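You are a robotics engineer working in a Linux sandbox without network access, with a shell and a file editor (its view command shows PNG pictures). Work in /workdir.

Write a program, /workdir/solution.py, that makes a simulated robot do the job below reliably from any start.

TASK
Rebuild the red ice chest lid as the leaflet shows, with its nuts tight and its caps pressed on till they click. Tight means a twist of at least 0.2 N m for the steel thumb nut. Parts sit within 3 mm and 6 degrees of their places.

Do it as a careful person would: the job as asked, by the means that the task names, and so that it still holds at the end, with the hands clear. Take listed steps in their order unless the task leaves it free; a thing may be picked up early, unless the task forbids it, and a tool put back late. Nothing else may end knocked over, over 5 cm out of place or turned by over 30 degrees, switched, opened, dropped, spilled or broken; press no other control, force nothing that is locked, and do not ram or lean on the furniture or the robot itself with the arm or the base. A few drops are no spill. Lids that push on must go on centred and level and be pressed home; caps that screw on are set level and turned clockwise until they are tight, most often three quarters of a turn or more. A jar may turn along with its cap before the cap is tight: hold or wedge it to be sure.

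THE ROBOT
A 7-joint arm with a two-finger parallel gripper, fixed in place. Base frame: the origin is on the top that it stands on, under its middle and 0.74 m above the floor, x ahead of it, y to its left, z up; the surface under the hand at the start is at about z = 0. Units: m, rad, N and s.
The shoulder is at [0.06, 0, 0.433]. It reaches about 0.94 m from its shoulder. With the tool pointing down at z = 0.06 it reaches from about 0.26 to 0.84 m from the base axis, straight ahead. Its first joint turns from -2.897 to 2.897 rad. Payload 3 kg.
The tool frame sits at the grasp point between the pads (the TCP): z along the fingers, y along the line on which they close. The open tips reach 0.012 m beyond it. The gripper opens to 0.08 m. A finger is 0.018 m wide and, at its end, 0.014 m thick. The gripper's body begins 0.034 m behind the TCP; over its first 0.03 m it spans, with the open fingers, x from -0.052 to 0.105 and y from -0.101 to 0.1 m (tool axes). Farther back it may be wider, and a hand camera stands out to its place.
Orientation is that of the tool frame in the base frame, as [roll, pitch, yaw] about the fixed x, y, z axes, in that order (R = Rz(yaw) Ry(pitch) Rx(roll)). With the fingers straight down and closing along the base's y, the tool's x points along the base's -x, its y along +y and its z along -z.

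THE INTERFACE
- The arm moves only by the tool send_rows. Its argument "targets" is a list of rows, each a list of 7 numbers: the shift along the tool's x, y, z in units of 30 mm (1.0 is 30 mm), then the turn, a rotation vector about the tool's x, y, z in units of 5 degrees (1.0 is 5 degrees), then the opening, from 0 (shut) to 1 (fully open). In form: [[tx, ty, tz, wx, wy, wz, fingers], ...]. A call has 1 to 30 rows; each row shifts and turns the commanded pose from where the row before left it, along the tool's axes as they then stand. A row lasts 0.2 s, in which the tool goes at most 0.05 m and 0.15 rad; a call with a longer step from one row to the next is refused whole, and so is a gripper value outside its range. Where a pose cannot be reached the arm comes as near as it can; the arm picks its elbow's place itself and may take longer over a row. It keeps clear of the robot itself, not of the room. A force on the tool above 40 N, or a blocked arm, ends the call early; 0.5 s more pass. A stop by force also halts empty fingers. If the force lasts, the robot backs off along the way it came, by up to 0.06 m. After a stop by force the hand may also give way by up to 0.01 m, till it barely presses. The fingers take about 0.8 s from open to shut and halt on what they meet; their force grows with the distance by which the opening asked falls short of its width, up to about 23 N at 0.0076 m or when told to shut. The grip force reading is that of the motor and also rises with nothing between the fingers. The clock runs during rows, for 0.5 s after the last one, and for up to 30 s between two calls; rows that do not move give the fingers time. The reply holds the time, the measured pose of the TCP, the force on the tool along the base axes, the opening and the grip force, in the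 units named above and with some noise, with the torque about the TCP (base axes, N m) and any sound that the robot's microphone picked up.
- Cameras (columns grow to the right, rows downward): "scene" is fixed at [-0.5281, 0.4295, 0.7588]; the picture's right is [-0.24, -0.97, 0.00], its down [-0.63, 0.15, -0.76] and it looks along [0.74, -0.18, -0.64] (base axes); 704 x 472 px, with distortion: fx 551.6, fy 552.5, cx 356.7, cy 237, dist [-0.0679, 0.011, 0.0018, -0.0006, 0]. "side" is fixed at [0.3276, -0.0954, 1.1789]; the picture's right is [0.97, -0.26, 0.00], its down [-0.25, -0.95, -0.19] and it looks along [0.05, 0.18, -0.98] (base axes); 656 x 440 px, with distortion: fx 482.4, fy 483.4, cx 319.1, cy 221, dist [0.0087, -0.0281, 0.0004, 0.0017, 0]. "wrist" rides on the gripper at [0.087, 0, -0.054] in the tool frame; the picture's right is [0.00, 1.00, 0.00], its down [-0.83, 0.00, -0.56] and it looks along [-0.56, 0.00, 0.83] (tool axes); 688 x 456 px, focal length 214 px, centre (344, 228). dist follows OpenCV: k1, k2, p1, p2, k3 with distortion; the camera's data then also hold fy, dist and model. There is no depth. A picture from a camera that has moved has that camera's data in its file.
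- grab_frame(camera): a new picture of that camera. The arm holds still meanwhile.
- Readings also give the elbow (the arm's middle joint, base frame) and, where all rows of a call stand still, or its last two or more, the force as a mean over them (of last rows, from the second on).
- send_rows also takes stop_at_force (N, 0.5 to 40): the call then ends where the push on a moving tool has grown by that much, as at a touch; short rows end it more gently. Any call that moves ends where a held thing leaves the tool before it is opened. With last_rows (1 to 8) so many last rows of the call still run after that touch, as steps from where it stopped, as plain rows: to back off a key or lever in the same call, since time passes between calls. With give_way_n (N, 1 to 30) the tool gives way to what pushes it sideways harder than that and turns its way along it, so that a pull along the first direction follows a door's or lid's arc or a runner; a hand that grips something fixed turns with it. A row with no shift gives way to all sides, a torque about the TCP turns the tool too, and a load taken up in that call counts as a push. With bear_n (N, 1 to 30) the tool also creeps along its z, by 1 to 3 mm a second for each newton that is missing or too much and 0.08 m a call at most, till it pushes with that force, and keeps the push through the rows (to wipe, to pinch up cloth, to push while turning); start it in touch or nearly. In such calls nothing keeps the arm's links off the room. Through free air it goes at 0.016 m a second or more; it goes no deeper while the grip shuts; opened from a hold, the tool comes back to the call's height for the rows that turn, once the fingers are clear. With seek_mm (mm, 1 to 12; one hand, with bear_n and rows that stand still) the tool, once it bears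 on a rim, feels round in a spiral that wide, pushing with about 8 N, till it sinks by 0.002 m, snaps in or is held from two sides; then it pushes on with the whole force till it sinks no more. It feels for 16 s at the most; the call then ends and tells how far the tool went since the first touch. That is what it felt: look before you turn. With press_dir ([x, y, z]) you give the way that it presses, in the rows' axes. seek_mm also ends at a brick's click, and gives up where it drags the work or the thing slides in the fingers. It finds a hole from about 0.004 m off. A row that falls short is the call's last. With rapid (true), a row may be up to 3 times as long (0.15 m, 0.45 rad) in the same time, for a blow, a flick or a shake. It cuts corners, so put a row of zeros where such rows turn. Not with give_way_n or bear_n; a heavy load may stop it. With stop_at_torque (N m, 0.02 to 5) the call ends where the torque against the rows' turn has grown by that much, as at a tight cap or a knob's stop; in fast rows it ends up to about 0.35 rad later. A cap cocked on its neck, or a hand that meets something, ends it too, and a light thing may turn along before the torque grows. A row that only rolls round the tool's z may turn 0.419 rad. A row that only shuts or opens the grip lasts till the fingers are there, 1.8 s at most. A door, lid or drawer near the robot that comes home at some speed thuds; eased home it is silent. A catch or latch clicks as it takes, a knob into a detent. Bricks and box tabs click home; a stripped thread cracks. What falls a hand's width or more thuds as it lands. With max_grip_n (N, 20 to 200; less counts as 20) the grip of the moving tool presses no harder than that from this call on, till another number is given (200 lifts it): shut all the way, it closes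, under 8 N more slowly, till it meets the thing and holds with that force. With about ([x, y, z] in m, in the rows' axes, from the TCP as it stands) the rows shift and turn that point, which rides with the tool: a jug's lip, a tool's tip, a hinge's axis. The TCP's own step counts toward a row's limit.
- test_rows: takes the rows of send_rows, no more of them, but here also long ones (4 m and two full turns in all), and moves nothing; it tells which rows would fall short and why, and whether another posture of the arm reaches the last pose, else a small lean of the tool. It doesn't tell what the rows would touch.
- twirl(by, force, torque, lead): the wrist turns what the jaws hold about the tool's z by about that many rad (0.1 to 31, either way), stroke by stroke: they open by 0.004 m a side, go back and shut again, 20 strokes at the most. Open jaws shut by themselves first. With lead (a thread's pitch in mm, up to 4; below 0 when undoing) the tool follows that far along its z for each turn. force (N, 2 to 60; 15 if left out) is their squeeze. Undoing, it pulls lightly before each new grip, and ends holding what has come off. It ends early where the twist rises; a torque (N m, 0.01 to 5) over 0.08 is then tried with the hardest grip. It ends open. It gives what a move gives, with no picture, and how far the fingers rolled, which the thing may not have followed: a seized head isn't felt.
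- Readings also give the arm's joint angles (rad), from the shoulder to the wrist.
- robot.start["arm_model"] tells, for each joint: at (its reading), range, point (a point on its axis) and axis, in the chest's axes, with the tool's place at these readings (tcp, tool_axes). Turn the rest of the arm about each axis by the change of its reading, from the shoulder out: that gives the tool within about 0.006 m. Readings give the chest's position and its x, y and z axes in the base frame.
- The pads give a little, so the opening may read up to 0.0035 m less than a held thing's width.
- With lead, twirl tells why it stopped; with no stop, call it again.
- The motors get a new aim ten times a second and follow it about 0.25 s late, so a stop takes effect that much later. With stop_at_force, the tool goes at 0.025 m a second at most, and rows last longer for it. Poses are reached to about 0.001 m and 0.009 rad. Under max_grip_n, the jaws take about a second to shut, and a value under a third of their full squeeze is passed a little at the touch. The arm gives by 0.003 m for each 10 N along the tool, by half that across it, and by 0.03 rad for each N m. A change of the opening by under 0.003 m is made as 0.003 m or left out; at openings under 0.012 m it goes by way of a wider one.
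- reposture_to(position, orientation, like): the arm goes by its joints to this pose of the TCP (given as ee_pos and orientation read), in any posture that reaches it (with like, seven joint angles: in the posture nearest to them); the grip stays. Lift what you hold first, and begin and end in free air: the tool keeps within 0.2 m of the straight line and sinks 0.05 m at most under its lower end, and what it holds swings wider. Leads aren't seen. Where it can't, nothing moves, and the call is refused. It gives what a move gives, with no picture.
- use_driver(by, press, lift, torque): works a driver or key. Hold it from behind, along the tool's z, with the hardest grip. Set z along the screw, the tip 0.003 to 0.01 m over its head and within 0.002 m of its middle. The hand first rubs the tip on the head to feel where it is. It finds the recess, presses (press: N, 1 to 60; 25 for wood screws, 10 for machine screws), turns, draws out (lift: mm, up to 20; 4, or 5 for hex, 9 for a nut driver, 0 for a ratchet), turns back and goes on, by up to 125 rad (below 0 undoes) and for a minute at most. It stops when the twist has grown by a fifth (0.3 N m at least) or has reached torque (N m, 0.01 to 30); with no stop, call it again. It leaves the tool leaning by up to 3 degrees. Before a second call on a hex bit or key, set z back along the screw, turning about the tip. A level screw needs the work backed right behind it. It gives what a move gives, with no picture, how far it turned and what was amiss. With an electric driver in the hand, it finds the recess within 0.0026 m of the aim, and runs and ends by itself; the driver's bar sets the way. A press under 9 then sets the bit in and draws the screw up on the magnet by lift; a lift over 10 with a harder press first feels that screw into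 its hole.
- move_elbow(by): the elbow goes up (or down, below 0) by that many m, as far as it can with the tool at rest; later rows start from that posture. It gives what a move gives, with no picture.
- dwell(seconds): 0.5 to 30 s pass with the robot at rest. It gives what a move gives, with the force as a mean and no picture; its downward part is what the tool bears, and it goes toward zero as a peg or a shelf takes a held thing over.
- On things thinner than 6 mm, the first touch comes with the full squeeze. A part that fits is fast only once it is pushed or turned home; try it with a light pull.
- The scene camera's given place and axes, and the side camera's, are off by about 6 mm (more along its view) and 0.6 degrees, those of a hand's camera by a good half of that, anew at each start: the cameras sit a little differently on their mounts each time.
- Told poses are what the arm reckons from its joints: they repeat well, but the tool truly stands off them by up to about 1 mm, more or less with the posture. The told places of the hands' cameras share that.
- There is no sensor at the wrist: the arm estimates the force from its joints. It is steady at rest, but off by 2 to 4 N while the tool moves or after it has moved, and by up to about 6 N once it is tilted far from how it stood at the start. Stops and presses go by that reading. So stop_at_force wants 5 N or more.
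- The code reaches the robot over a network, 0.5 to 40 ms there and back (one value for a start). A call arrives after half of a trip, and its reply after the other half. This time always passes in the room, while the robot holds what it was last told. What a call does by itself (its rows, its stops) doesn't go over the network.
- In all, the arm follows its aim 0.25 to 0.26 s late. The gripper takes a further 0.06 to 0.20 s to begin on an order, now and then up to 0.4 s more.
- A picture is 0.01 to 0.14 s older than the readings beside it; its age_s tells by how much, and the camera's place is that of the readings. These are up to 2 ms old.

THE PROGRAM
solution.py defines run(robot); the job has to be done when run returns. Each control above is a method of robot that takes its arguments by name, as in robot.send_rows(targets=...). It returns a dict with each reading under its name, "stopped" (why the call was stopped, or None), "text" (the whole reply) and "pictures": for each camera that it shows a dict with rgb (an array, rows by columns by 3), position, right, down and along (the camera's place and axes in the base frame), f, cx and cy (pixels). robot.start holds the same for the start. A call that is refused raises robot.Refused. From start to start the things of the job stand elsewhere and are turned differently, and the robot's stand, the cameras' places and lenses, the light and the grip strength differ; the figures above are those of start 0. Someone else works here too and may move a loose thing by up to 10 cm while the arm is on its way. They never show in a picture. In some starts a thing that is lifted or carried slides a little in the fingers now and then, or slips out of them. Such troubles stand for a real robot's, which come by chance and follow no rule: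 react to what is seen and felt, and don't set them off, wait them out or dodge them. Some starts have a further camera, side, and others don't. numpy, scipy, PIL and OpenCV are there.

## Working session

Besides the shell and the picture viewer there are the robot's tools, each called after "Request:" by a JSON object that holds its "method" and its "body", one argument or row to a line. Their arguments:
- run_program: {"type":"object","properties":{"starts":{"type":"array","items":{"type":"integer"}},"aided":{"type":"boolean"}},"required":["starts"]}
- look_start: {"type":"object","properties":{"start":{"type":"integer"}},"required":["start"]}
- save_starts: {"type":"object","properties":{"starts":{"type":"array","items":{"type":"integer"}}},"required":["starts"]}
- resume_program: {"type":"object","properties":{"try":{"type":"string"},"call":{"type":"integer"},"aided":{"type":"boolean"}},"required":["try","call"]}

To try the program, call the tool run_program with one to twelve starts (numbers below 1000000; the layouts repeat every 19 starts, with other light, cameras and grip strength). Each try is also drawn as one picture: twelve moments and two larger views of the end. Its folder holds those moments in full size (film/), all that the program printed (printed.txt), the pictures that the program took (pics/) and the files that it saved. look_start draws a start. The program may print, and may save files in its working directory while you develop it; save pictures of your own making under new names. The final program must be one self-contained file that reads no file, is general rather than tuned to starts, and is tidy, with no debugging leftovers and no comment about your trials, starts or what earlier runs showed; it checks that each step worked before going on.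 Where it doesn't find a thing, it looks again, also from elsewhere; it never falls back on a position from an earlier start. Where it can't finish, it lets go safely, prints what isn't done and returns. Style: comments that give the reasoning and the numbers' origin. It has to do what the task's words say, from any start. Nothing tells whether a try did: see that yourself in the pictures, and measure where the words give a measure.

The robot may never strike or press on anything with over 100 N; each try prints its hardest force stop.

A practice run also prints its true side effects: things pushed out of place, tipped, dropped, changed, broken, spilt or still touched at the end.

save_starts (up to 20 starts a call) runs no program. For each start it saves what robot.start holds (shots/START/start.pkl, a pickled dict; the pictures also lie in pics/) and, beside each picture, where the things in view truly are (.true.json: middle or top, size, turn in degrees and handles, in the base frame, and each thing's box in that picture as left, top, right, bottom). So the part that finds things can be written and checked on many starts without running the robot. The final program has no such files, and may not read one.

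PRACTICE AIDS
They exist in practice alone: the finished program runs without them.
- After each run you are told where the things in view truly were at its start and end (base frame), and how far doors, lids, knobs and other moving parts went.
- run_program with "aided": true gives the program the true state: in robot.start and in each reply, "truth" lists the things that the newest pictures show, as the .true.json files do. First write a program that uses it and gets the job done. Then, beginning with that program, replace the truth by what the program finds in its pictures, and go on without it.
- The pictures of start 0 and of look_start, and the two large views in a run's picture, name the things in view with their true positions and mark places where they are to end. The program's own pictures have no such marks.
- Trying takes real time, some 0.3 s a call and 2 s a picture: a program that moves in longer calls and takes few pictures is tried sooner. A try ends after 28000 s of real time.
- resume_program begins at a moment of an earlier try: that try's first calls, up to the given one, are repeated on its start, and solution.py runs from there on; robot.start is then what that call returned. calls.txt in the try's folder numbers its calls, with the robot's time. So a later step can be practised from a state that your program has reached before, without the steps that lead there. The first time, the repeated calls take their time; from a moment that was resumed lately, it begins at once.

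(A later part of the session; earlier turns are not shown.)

Request:
{"method": "run_program", "body": {
  "starts": [29,38,39,40,46,56,49,42],
  "aided": true
}}

```text
start 29: the program ran to its end; ended at 105 s after 51 calls; force stops 0; side effects: none; picture: runs/017_start29/film.png
truly, at the start (base frame, m): long foam block middle [0.552, -0.597, 0.015], turned 84.0 degrees; short foam block middle [0.4, -0.209, 0.015], turned -6.0 degrees; short foam block middle [0.192, -0.555, 0.015], turned -174.0 degrees; long foam block middle [0.428, -0.315, 0.015], turned -13.0 degrees; lid liner middle [0.326, -0.054, 0.016], turned 2.0 degrees; hinge leaf middle [0.434, -0.66, 0.006], turned 102.0 degrees; hinge leaf middle [0.387, -0.568, 0.006], turned 154.0 degrees; latch catch middle [0.428, -0.453, 0.008], turned -84.0 degrees; steel thumb nut middle [0.28, -0.685, 0.009], turned -23.0 degrees; steel thumb nut middle [0.291, -0.51, 0.009], turned -67.0 degrees; steel thumb nut middle [0.066, -0.37, 0.009], turned 44.0 degrees; press cap middle [0.13, -0.573, 0.009], turned 70.0 degrees; press cap middle [0.103, -0.297, 0.009], turned 145.0 degrees; press cap middle [0.084, -0.596, 0.009], turned -153.0 degrees; press cap middle [0.141, -0.492, 0.009], turned 71.0 degrees; lid leaflet middle [0.593, -0.32, 0.133], turned -91.0 degrees
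truly, at the end (base frame, m): long foam block middle [0.551, -0.585, 0.015], turned 86.0 degrees; short foam block middle [0.4, -0.209, 0.015], turned -6.0 degrees; short foam block middle [0.192, -0.555, 0.015], turned -174.0 degrees; long foam block middle [0.428, -0.315, 0.015], turned -13.0 degrees; lid liner middle [0.326, -0.054, 0.016], turned 2.0 degrees; hinge leaf middle [0.434, -0.66, 0.006], turned 102.0 degrees; hinge leaf middle [0.387, -0.568, 0.006], turned 154.0 degrees; latch catch middle [0.428, -0.453, 0.008], turned -84.0 degrees; steel thumb nut middle [0.28, -0.685, 0.009], turned -23.0 degrees; steel thumb nut middle [0.291, -0.51, 0.009], turned -67.0 degrees; steel thumb nut middle [0.066, -0.37, 0.009], turned 44.0 degrees; press cap middle [0.13, -0.573, 0.009], turned 70.0 degrees; press cap middle [0.103, -0.297, 0.009], turned 145.0 degrees; press cap middle [0.084, -0.596, 0.009], turned -153.0 degrees; press cap middle [0.141, -0.492, 0.009], turned 71.0 degrees; lid leaflet middle [0.593, -0.32, 0.133], turned -91.0 degrees
the fingers closed to 36 mm on the long foam; trying again
no long foam can be reached; trying again
no long foam can be reached; trying again
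no long foam can be reached; trying again
no long foam can be reached; trying again
no long foam can be reached; trying again
no long foam can be reached; trying again
no long foam can be reached; trying again
GAVE UP no long foam can be reached

start 38: the program ran to its end; ended at 1085 s after 716 calls; force stops 0; side effects: none; picture: runs/017_start38/film.png
truly, at the start (base frame, m): long foam block middle [0.357, 0.441, 0.015], turned 79.0 degrees; short foam block middle [0.079, 0.428, 0.015], turned 89.0 degrees; short foam block middle [0.541, 0.407, 0.015], turned -114.0 degrees; long foam block middle [0.184, 0.431, 0.015], turned 80.0 degrees; lid liner middle [-0.087, 0.325, 0.016], turned 77.0 degrees; hinge leaf middle [0.406, 0.233, 0.006], turned 52.0 degrees; hinge leaf middle [0.615, 0.243, 0.006], turned -177.0 degrees; latch catch middle [0.648, 0.434, 0.008], turned 145.0 degrees; steel thumb nut middle [0.475, 0.162, 0.009], turned -116.0 degrees; steel thumb nut middle [0.362, -0.013, 0.009], turned 170.0 degrees; steel thumb nut middle [0.321, 0.13, 0.009], turned 109.0 degrees; press cap middle [0.59, 0.133, 0.009], turned -41.0 degrees; press cap middle [0.488, 0.491, 0.009], turned -64.0 degrees; press cap middle [0.479, 0.337, 0.009], turned 142.0 degrees; press cap middle [0.222, 0.059, 0.009], turned -100.0 degrees; lid leaflet middle [0.194, 0.589, 0.133], turned 0.0 degrees
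truly, at the end (base frame, m): long foam block middle [0.12, 0.261, 0.023], turned -180.0 degrees; short foam block middle [0.238, 0.262, 0.023], turned 0.0 degrees; short foam block middle [0.179, 0.261, 0.023], turned 0.0 degrees; long foam block middle [0.297, 0.262, 0.023], turned 0.0 degrees; lid liner middle [-0.087, 0.325, 0.016], turned 77.0 degrees; hinge leaf middle [0.124, 0.347, 0.032], turned 0.0 degrees; hinge leaf middle [0.294, 0.347, 0.032], turned 0.0 degrees; latch catch middle [0.209, 0.173, 0.034], turned 0.0 degrees; steel thumb nut middle [0.124, 0.338, 0.043], turned -81.0 degrees; steel thumb nut middle [0.294, 0.338, 0.043], turned -160.0 degrees; steel thumb nut middle [0.209, 0.184, 0.049], turned -106.0 degrees; press cap middle [0.59, 0.133, 0.009], turned -41.0 degrees; press cap middle [0.488, 0.491, 0.009], turned -64.0 degrees; press cap middle [0.479, 0.337, 0.009], turned 142.0 degrees; press cap middle [0.222, 0.059, 0.009], turned -100.0 degrees; lid leaflet middle [0.194, 0.589, 0.133], turned 0.0 degrees
a move with the long foam went wrong: stopped in row 1: the held thing left the tool; the commanded pose is now the measured one; trying again
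no long foam is known; trying again
a move with the long foam went wrong: stopped in row 2: the held thing left the tool; the commanded pose is now the measured one; trying again
reposture_to was refused: it found no way there; nothing moved; trying again
the fingers met something on the way down to the short foam; trying again
reposture_to was refused: it found no way there; nothing moved; trying again
no long foam is known; trying again
no long foam is known; trying again
no long foam is known; trying again
no long foam is known; trying again
reposture_to was refused: it found no way there; nothing moved; trying again
reposture_to was refused: it found no way there; nothing moved; trying again
reposture_to was refused: it found no way there; nothing moved; trying again
reposture_to was refused: it found no way there; nothing moved; trying again
reposture_to was refused: it found no way there; nothing moved; trying again
reposture_to was refused: it found no way there; nothing moved; trying again
reposture_to was refused: it found no way there; nothing moved; trying again
reposture_to was refused: it found no way there; nothing moved; trying again
the hand has no room to turn the nut; trying again
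the nut is not where it was seen; trying again
no nut is known; trying again
no nut is known; trying again
no nut is known; trying again
GAVE UP no nut is known

start 39: the program ran to its end; ended at 833 s after 509 calls; force stops 0; side effects: relid cap1 is still touched; picture: runs/017_start39/film.png
truly, at the start (base frame, m): long foam block middle [0.297, -0.432, 0.015], turned 104.0 degrees; short foam block middle [0.562, -0.426, 0.015], turned 52.0 degrees; short foam block middle [0.089, -0.339, 0.015], turned 168.0 degrees; long foam block middle [0.44, -0.455, 0.015], turned -100.0 degrees; lid liner middle [0.665, -0.207, 0.016], turned -82.0 degrees; hinge leaf middle [0.168, -0.351, 0.006], turned -118.0 degrees; hinge leaf middle [0.202, -0.432, 0.006], turned -23.0 degrees; latch catch middle [0.123, -0.461, 0.008], turned 94.0 degrees; steel thumb nut middle [0.024, -0.517, 0.009], turned -73.0 degrees; steel thumb nut middle [0.153, -0.176, 0.009], turned 125.0 degrees; steel thumb nut middle [0.172, -0.065, 0.009], turned 107.0 degrees; press cap middle [0.239, -0.001, 0.009], turned -6.0 degrees; press cap middle [0.238, -0.115, 0.009], turned -51.0 degrees; press cap middle [0.139, -0.251, 0.009], turned -85.0 degrees; press cap middle [-0.037, -0.28, 0.009], turned -124.0 degrees; lid leaflet middle [0.384, -0.598, 0.133], turned 180.0 degrees
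truly, at the end (base frame, m): long foam block middle [0.48, -0.261, 0.023], turned 180.0 degrees; short foam block middle [0.362, -0.26, 0.023], turned 0.0 degrees; short foam block middle [0.42, -0.261, 0.023], turned -180.0 degrees; long foam block middle [0.303, -0.261, 0.023], turned 180.0 degrees; lid liner middle [0.392, -0.261, 0.042], turned 0.0 degrees; hinge leaf middle [0.307, -0.346, 0.032], turned 180.0 degrees; hinge leaf middle [0.477, -0.346, 0.032], turned -180.0 degrees; latch catch middle [0.391, -0.173, 0.034], turned 180.0 degrees; steel thumb nut middle [0.476, -0.338, 0.043], turned -30.0 degrees; steel thumb nut middle [0.306, -0.338, 0.043], turned 93.0 degrees; steel thumb nut middle [0.391, -0.184, 0.043], turned 44.0 degrees; press cap middle [0.239, -0.001, 0.009], turned -6.0 degrees; press cap middle [0.238, -0.114, 0.113], turned -52.0 degrees; press cap middle [0.52, -0.293, 0.039], turned 50.0 degrees; press cap middle [0.52, -0.229, 0.039], turned -32.0 degrees; lid shell middle [0.391, -0.261, 0.022], turned 180.0 degrees
the fingers closed to 35 mm on the short foam; trying again
reposture_to was refused: it found no way there; nothing moved; trying again
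reposture_to was refused: it found no way there; nothing moved; trying again
reposture_to was refused: it found no way there; nothing moved; trying again
reposture_to was refused: it found no way there; nothing moved; trying again
reposture_to was refused: it found no way there; nothing moved; trying again
reposture_to was refused: it found no way there; nothing moved; trying again
reposture_to was refused: it found no way there; nothing moved; trying again
reposture_to was refused: it found no way there; nothing moved; trying again
GAVE UP reposture_to was refused: it found no way there; nothing moved

start 40: the program ran to its end; ended at 256 s after 169 calls; force stops 0; side effects: none; picture: runs/017_start40/film.png
truly, at the start (base frame, m): long foam block middle [0.608, -0.007, 0.015], turned 45.0 degrees; short foam block middle [0.433, 0.163, 0.015], turned 77.0 degrees; short foam block middle [0.721, -0.149, 0.015], turned 100.0 degrees; long foam block middle [0.532, 0.089, 0.015], turned 68.0 degrees; lid liner middle [0.289, 0.189, 0.016], turned 46.0 degrees; hinge leaf middle [0.687, -0.307, 0.006], turned -47.0 degrees; hinge leaf middle [0.89, -0.026, 0.006], turned 145.0 degrees; latch catch middle [0.649, -0.215, 0.008], turned -1.0 degrees; steel thumb nut middle [0.539, -0.269, 0.009], turned 46.0 degrees; steel thumb nut middle [0.595, -0.167, 0.009], turned 129.0 degrees; steel thumb nut middle [0.674, -0.059, 0.009], turned -19.0 degrees; press cap middle [0.448, -0.31, 0.009], turned -110.0 degrees; press cap middle [0.48, -0.462, 0.009], turned -103.0 degrees; press cap middle [0.74, -0.346, 0.009], turned 51.0 degrees; press cap middle [0.427, -0.248, 0.009], turned -48.0 degrees; lid shell middle [0.438, -0.071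, 0.022], turned -45.0 degrees
truly, at the end (base frame, m): long foam block middle [0.502, -0.133, 0.023], turned 135.0 degrees; short foam block middle [0.417, -0.049, 0.023], turned -46.0 degrees; short foam block middle [0.461, -0.091, 0.023], turned 135.0 degrees; long foam block middle [0.377, -0.009, 0.023], turned -45.0 degrees; lid liner middle [0.289, 0.189, 0.016], turned 46.0 degrees; hinge leaf middle [0.441, 0.051, 0.032], turned -45.0 degrees; hinge leaf middle [0.89, -0.026, 0.006], turned 145.0 degrees; latch catch middle [0.649, -0.215, 0.008], turned -1.0 degrees; steel thumb nut middle [0.539, -0.269, 0.009], turned 46.0 degrees; steel thumb nut middle [0.595, -0.167, 0.009], turned 129.0 degrees; steel thumb nut middle [0.674, -0.059, 0.009], turned -19.0 degrees; press cap middle [0.448, -0.31, 0.009], turned -110.0 degrees; press cap middle [0.48, -0.462, 0.009], turned -103.0 degrees; press cap middle [0.74, -0.346, 0.009], turned 51.0 degrees; press cap middle [0.427, -0.248, 0.009], turned -48.0 degrees; lid shell middle [0.439, -0.07, 0.022], turned -45.0 degrees
no long foam is known; trying again
no hinge can be reached; trying again
no hinge can be reached; trying again
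no hinge can be reached; trying again
no hinge can be reached; trying again
no hinge can be reached; trying again
no hinge can be reached; trying again
no hinge can be reached; trying again
no hinge can be reached; trying again
GAVE UP no hinge can be reached

start 46: the program ran to its end; ended at 1037 s after 670 calls; force stops 0; side effects: none; picture: runs/017_start46/film.png
truly, at the start (base frame, m): long foam block middle [0.594, -0.006, 0.015], turned 60.0 degrees; short foam block middle [0.415, 0.194, 0.015], turned -28.0 degrees; short foam block middle [0.62, -0.106, 0.015], turned 133.0 degrees; long foam block middle [0.532, 0.092, 0.015], turned 28.0 degrees; lid liner middle [0.235, 0.197, 0.016], turned 49.0 degrees; hinge leaf middle [0.761, -0.117, 0.006], turned -124.0 degrees; hinge leaf middle [0.301, -0.206, 0.006], turned 69.0 degrees; latch catch middle [0.688, -0.142, 0.008], turned -47.0 degrees; steel thumb nut middle [0.817, -0.06, 0.009], turned -1.0 degrees; steel thumb nut middle [0.577, -0.275, 0.009], turned -18.0 degrees; steel thumb nut middle [0.753, -0.268, 0.009], turned -151.0 degrees; press cap middle [0.57, -0.187, 0.009], turned 149.0 degrees; press cap middle [0.61, -0.345, 0.009], turned -75.0 degrees; press cap middle [0.771, -0.042, 0.009], turned 51.0 degrees; press cap middle [0.539, -0.305, 0.009], turned 179.0 degrees; lid leaflet middle [0.638, 0.199, 0.133], turned -45.0 degrees
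truly, at the end (base frame, m): long foam block middle [0.341, 0.027, 0.023], turned 135.0 degrees; short foam block middle [0.383, -0.014, 0.023], turned -45.0 degrees; short foam block middle [0.424, -0.057, 0.023], turned 135.0 degrees; long foam block middle [0.465, -0.098, 0.023], turned -45.0 degrees; lid liner middle [0.402, -0.034, 0.042], turned -45.0 degrees; hinge leaf middle [0.523, -0.034, 0.032], turned -45.0 degrees; hinge leaf middle [0.404, 0.086, 0.032], turned -45.0 degrees; latch catch middle [0.341, -0.097, 0.034], turned -45.0 degrees; steel thumb nut middle [0.348, -0.089, 0.043], turned -38.0 degrees; steel thumb nut middle [0.397, 0.08, 0.043], turned 17.0 degrees; steel thumb nut middle [0.517, -0.04, 0.043], turned -157.0 degrees; press cap middle [0.289, 0.034, 0.039], turned -105.0 degrees; press cap middle [0.472, -0.148, 0.039], turned -61.0 degrees; press cap middle [0.517, -0.103, 0.04], turned 36.0 degrees; press cap middle [0.334, 0.079, 0.04], turned -136.0 degrees; lid shell middle [0.403, -0.035, 0.022], turned -45.0 degrees
no long foam is known; trying again
no long foam is known; trying again
a move with the short foam went wrong: it left the fingers; trying again
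a nut did not show its twist
reposture_to was refused: it found no way there; nothing moved; trying again
reposture_to was refused: it found no way there; nothing moved; trying again
reposture_to was refused: it found no way there; nothing moved; trying again
reposture_to was refused: it found no way there; nothing moved; trying again
reposture_to was refused: it found no way there; nothing moved; trying again
ALL DONE

start 56: the program ran to its end; ended at 536 s after 310 calls; force stops 0; side effects: none; picture: runs/017_start56/film.png
truly, at the start (base frame, m): long foam block middle [0.421, -0.345, 0.015], turned -25.0 degrees; short foam block middle [0.442, -0.085, 0.015], turned -88.0 degrees; short foam block middle [0.331, -0.572, 0.015], turned 25.0 degrees; long foam block middle [0.433, -0.18, 0.015], turned 10.0 degrees; lid liner middle [0.299, 0.016, 0.016], turned -5.0 degrees; hinge leaf middle [0.425, -0.662, 0.006], turned -167.0 degrees; hinge leaf middle [0.196, -0.481, 0.006], turned -171.0 degrees; latch catch middle [0.08, -0.523, 0.008], turned -128.0 degrees; steel thumb nut middle [0.442, -0.59, 0.009], turned -158.0 degrees; steel thumb nut middle [0.366, -0.488, 0.009], turned 9.0 degrees; steel thumb nut middle [0.155, -0.546, 0.009], turned -149.0 degrees; press cap middle [0.094, -0.378, 0.009], turned 60.0 degrees; press cap middle [0.085, -0.225, 0.009], turned -4.0 degrees; press cap middle [0.544, -0.514, 0.009], turned 69.0 degrees; press cap middle [0.206, -0.623, 0.009], turned -80.0 degrees; lid leaflet middle [0.591, -0.255, 0.133], turned -90.0 degrees
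truly, at the end (base frame, m): long foam block middle [0.26, -0.171, 0.023], turned 90.0 degrees; short foam block middle [0.442, -0.085, 0.015], turned -88.0 degrees; short foam block middle [0.26, -0.23, 0.023], turned -90.0 degrees; long foam block middle [0.434, -0.18, 0.015], turned 10.0 degrees; lid liner middle [0.299, 0.016, 0.016], turned -5.0 degrees; hinge leaf middle [0.425, -0.662, 0.006], turned -167.0 degrees; hinge leaf middle [0.196, -0.481, 0.006], turned -171.0 degrees; latch catch middle [0.08, -0.523, 0.008], turned -128.0 degrees; steel thumb nut middle [0.442, -0.59, 0.009], turned -158.0 degrees; steel thumb nut middle [0.366, -0.488, 0.009], turned 9.0 degrees; steel thumb nut middle [0.155, -0.546, 0.009], turned -149.0 degrees; press cap middle [0.094, -0.378, 0.009], turned 60.0 degrees; press cap middle [0.085, -0.225, 0.009], turned -4.0 degrees; press cap middle [0.544, -0.514, 0.009], turned 69.0 degrees; press cap middle [0.206, -0.623, 0.009], turned -80.0 degrees; lid leaflet middle [0.591, -0.255, 0.133], turned -90.0 degrees
the arm was stopped on its way: the held thing left the tool; the commanded pose is now the measured one; trying again
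a move with the short foam went wrong: stopped in row 4: the held thing left the tool; the commanded pose is now the measured one; trying again
no short foam is known; trying again
no short foam is known; trying again
no short foam is known; trying again
no short foam is known; trying again
no short foam is known; trying again
the long foam is not where it was seen; trying again
the fingers met something on the way down to the short foam; trying again
the long foam is not where it was seen; trying again
GAVE UP the long foam is not where it was seen

start 49: the program ran to its end; ended at 648 s after 369 calls; force stops 0; side effects: none; picture: runs/017_start49/film.png
truly, at the start (base frame, m): long foam block middle [0.605, -0.011, 0.015], turned 28.0 degrees; short foam block middle [0.467, 0.179, 0.015], turned 48.0 degrees; short foam block middle [0.85, -0.18, 0.015], turned -104.0 degrees; long foam block middle [0.541, 0.082, 0.015], turned 44.0 degrees; lid liner middle [0.243, 0.149, 0.016], turned 52.0 degrees; hinge leaf middle [0.453, -0.435, 0.006], turned 109.0 degrees; hinge leaf middle [0.296, -0.26, 0.006], turned 122.0 degrees; latch catch middle [0.662, -0.095, 0.008], turned -51.0 degrees; steel thumb nut middle [0.682, -0.169, 0.009], turned 48.0 degrees; steel thumb nut middle [0.564, -0.228, 0.009], turned 0.0 degrees; steel thumb nut middle [0.746, -0.111, 0.009], turned 160.0 degrees; press cap middle [0.601, -0.363, 0.009], turned -139.0 degrees; press cap middle [0.364, -0.333, 0.009], turned -20.0 degrees; press cap middle [0.431, -0.277, 0.009], turned -134.0 degrees; press cap middle [0.695, -0.318, 0.009], turned 61.0 degrees; lid shell middle [0.438, -0.071, 0.022], turned -45.0 degrees
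truly, at the end (base frame, m): long foam block middle [0.376, -0.009, 0.023], turned 134.0 degrees; short foam block middle [0.417, -0.05, 0.023], turned -45.0 degrees; short foam block middle [0.46, -0.092, 0.023], turned -45.0 degrees; long foam block middle [0.42, 0.164, 0.015], turned 60.0 degrees; lid liner middle [0.243, 0.149, 0.016], turned 52.0 degrees; hinge leaf middle [0.453, -0.435, 0.006], turned 109.0 degrees; hinge leaf middle [0.296, -0.26, 0.006], turned 122.0 degrees; latch catch middle [0.662, -0.095, 0.008], turned -51.0 degrees; steel thumb nut middle [0.682, -0.169, 0.009], turned 48.0 degrees; steel thumb nut middle [0.564, -0.228, 0.009], turned 0.0 degrees; steel thumb nut middle [0.746, -0.111, 0.009], turned 160.0 degrees; press cap middle [0.601, -0.363, 0.009], turned -139.0 degrees; press cap middle [0.364, -0.333, 0.009], turned -20.0 degrees; press cap middle [0.431, -0.277, 0.009], turned -134.0 degrees; press cap middle [0.695, -0.318, 0.009], turned 61.0 degrees; lid leaflet middle [0.673, 0.164, 0.133], turned -45.0 degrees
a move with the long foam went wrong: it left the fingers; trying again
no long foam is known; trying again
a move with the long foam went wrong: it left the fingers; trying again
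a move with the long foam went wrong: it left the fingers; trying again
a move with the long foam went wrong: it left the fingers; trying again
a move with the long foam went wrong: it left the fingers; trying again
no long foam is known; trying again
no long foam is known; trying again
no long foam is known; trying again
no long foam is known; trying again
no long foam is known; trying again
no long foam is known; trying again
GAVE UP no long foam is known

start 42: the program ran to its end; ended at 1388 s after 795 calls; force stops 1, the hardest at 40 N; side effects: none; picture: runs/017_start42/film.png
truly, at the start (base frame, m): long foam block middle [0.318, -0.429, 0.015], turned -82.0 degrees; short foam block middle [0.543, -0.402, 0.015], turned 96.0 degrees; short foam block middle [0.137, -0.324, 0.015], turned -103.0 degrees; long foam block middle [0.435, -0.432, 0.015], turned -121.0 degrees; lid liner middle [0.671, -0.233, 0.016], turned -99.0 degrees; hinge leaf middle [0.375, -0.066, 0.006], turned -27.0 degrees; hinge leaf middle [0.254, 0.042, 0.006], turned -132.0 degrees; latch catch middle [0.034, -0.212, 0.008], turned -153.0 degrees; steel thumb nut middle [0.121, -0.243, 0.009], turned 44.0 degrees; steel thumb nut middle [0.225, -0.417, 0.009], turned 73.0 degrees; steel thumb nut middle [0.045, -0.146, 0.009], turned 43.0 degrees; press cap middle [0.207, -0.334, 0.009], turned 38.0 degrees; press cap middle [0.301, -0.038, 0.009], turned -18.0 degrees; press cap middle [0.071, -0.397, 0.009], turned 58.0 degrees; press cap middle [0.047, -0.445, 0.009], turned 121.0 degrees; lid leaflet middle [0.38, -0.596, 0.133], turned -180.0 degrees
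truly, at the end (base frame, m): long foam block middle [0.301, -0.259, 0.023], turned 0.0 degrees; short foam block middle [0.479, -0.268, 0.023], turned 180.0 degrees; short foam block middle [0.419, -0.261, 0.023], turned -1.0 degrees; long foam block middle [0.362, -0.26, 0.041], turned -179.0 degrees; lid liner middle [0.469, -0.145, 0.041], turned -179.0 degrees; hinge leaf middle [0.474, -0.347, 0.032], turned 180.0 degrees; hinge leaf middle [0.304, -0.345, 0.032], turned 180.0 degrees; latch catch middle [0.39, -0.173, 0.034], turned 180.0 degrees; steel thumb nut middle [0.304, -0.337, 0.043], turned 144.0 degrees; steel thumb nut middle [0.474, -0.338, 0.043], turned 81.0 degrees; press cap middle [0.207, -0.334, 0.009], turned 38.0 degrees; press cap middle [0.301, -0.038, 0.009], turned -18.0 degrees; press cap middle [0.071, -0.397, 0.009], turned 58.0 degrees; press cap middle [0.047, -0.445, 0.009], turned 121.0 degrees; lid shell middle [0.389, -0.261, 0.022], turned 180.0 degrees; brass thumb nut middle [0.805, -0.19, 0.006], turned -180.0 degrees
no long foam is known; trying again
no long foam is known; trying again
no long foam is known; trying again
no long foam is known; trying again
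a move with the short foam went wrong: stopped in row 1: the held thing left the tool; the commanded pose is now the measured one; trying again
no short foam is known; trying again
no short foam is known; trying again
reposture_to was refused: it found no way there; nothing moved; trying again
no long foam is known; trying again
no long foam is known; trying again
a move with the latch went wrong: it left the fingers; trying again
the liner did not go onto its pins; trying again
the arm was stopped on its way: the held thing left the tool; the commanded pose is now the measured one; trying again
the liner is not where it was seen; trying again
the liner is not where it was seen; trying again
the liner is not where it was seen; trying again
the liner is not where it was seen; trying again
the liner is not where it was seen; trying again
the liner is not where it was seen; trying again
GAVE UP the liner is not where it was seen
```

```bash
cd /workdir; ls; ls runs | tail -30; wc -l dev/src/*.py; cat dev/build.sh; cat dev/tail_log.py dev/tail_run.py
```

```text
dev
pics
runs
shots
solution.py
start0
starts.txt
003_start17
004_start17
005_start17
006_start7
007_start1
008_start17
008_start3
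009_start3
010_start19
010_start20
010_start21
010_start22
010_start24
010_start25
010_start26
010_start27
011_start17
012_start17
013_start17
014_start17
015_start17
016_start29
017_start29
017_start38
017_start39
017_start40
017_start42
017_start46
017_start49
017_start56
   35 dev/src/00_head.py
  103 dev/src/10_geometry.py
  304 dev/src/20_robot.py
  143 dev/src/30_shapes.py
  262 dev/src/40_vision.py
   90 dev/src/45_finding.py
  320 dev/src/50_bench.py
  204 dev/src/60_hands.py
  250 dev/src/70_job.py
 1711 total
#!/bin/bash
# build.sh [tail.py ...] : concatenates the sources (and optional development tails) into solution.py
cd /workdir; cat dev/src/*.py > dev/sol.py; cat dev/sol.py "$@" > solution.py; python3 -c "import ast;ast.parse(open('solution.py').read())"
class Logged:
    """Development only."""
    PLAIN = ("t", "ee_pos", "orientation", "force", "mean force", "ft_torque", "opening", "gripper_force", "joint angles", "elbow", "chest position", "chest axes", "joints allow a turn about the tool's z of")
    def __init__(self, robot):
        self.r = robot; self.start = robot.start; self.Refused = robot.Refused; self.n = 0
        self.f = open("log.txt", "w"); self.pics = []; self.last = robot.start; self.truth = robot.start.get("truth")
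        global say, LOG, note
        np.set_printoptions(suppress=True, precision=2, linewidth=200)
        note = lambda *w: self.note('#', *w)
        LOG = self
        def say(*w):
            print(*w); self.note("## ", *w)
    def note(self, *w):
        print(*w, file=self.f, flush=True)
    def __getattr__(self, name):
        def call(**k):
            self.n += 1
            short = {a: (np.round(np.sum(b, 0)[:6] * [30, 30, 30, 5, 5, 5], 1).tolist() + [round(b[-1][6] * 80, 1), len(b)] if a == "targets" else np.round(b, 3).tolist() if isinstance(b, (list, float)) else b) for a, b in k.items() if a not in ("like", "orientation")}
            try:
                r = getattr(self.r, name)(**k)
            except self.Refused as e:
                self.note(self.n, name, k if name == "reposture_to" else short, "REFUSED", e); raise
            if name == "grab_frame":
                self.truth = r.get("truth"); self.note(self.n, name, "pic", len(self.pics))
                self.pics.append(dict(n=self.n, truth=self.truth, reading={a: self.last[a] for a in ("ee_pos", "orientation", "opening")}, held=(lambda h: h and (h.kind, h.pose))(self.__dict__.get("job") and self.job.hands.held), shell=self.__dict__.get("job") and self.job.bench.shell))
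            elif "ee_pos" in r:
                self.last = r
                extra = " | ".join(l for l in r["text"].split("\n") if l and l.split(":")[0] not in self.PLAIN)
                self.note(self.n, f"t{r['t']:.0f}", name, *short.values(), "->", r["ee_pos"], "F", r.get("mean force", r["force"]), "T", r["ft_torque"], "op", r["opening"], r["gripper_force"], *(["q", np.round(r["joint angles"], 2).tolist()] if name == "reposture_to" else []), "<<" + extra + ">>" if extra else "")
            else:
                self.note(self.n, name, *short.values(), r["text"][:200])
            job = self.__dict__.get("job")
            if job and job.hands.held and r.get("truth") and "ee_pos" in r:
                held = job.hands.held
                T = shift(*r["ee_pos"]); T[:3, :3] = Rotation.from_euler("xyz", r["orientation"]).as_matrix()
                c = (T @ held.box().frame)[:3, 3]
                ts = [t for t in r["truth"] if held.kind.split()[0] in t["name"]]
                if ts:
                    t = min(ts, key=lambda t: np.linalg.norm(t["centre"] - c))
                    self.note("   inhand", (T[:3, :3].T @ (t["centre"] - c) / MM).round(1), "yaw", round(wrap(t["yaw"] * DEG - heading(T @ held.pose), np.pi) / DEG, 1), "tilt", t["tilt"])
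            return r
        return call
def run(robot):
    import pickle, time, traceback
    robot = Logged(robot); job = Job(robot); robot.job = job
    def dump(name):
        pickle.dump(dict(pics=robot.pics, mount=job.eyes.mount, shell=job.bench.shell, deck=job.eyes.deck_colour, lens=job.eyes.lens.pose), open(name, "wb"))
    try:
        job.look_round()
        for seat in STEPS:
            note("=====", seat.kind, round(time.process_time()))
            job.mount(seat)
            for t in robot.truth or []:
                c = carry(inverse(job.bench.shell @ seat.pose), [t["centre"]])[0]
                if np.linalg.norm(c) < 0.03 and seat.kind.split()[0] in t["name"]: note("TRUTH", t["name"], c / MM, t["yaw"], t["tilt"], t["foot_top_z"])
        say("ALL DONE")
    except Trouble as e:
        say("GAVE UP", e)
    finally:
        dump("state.pkl")
```

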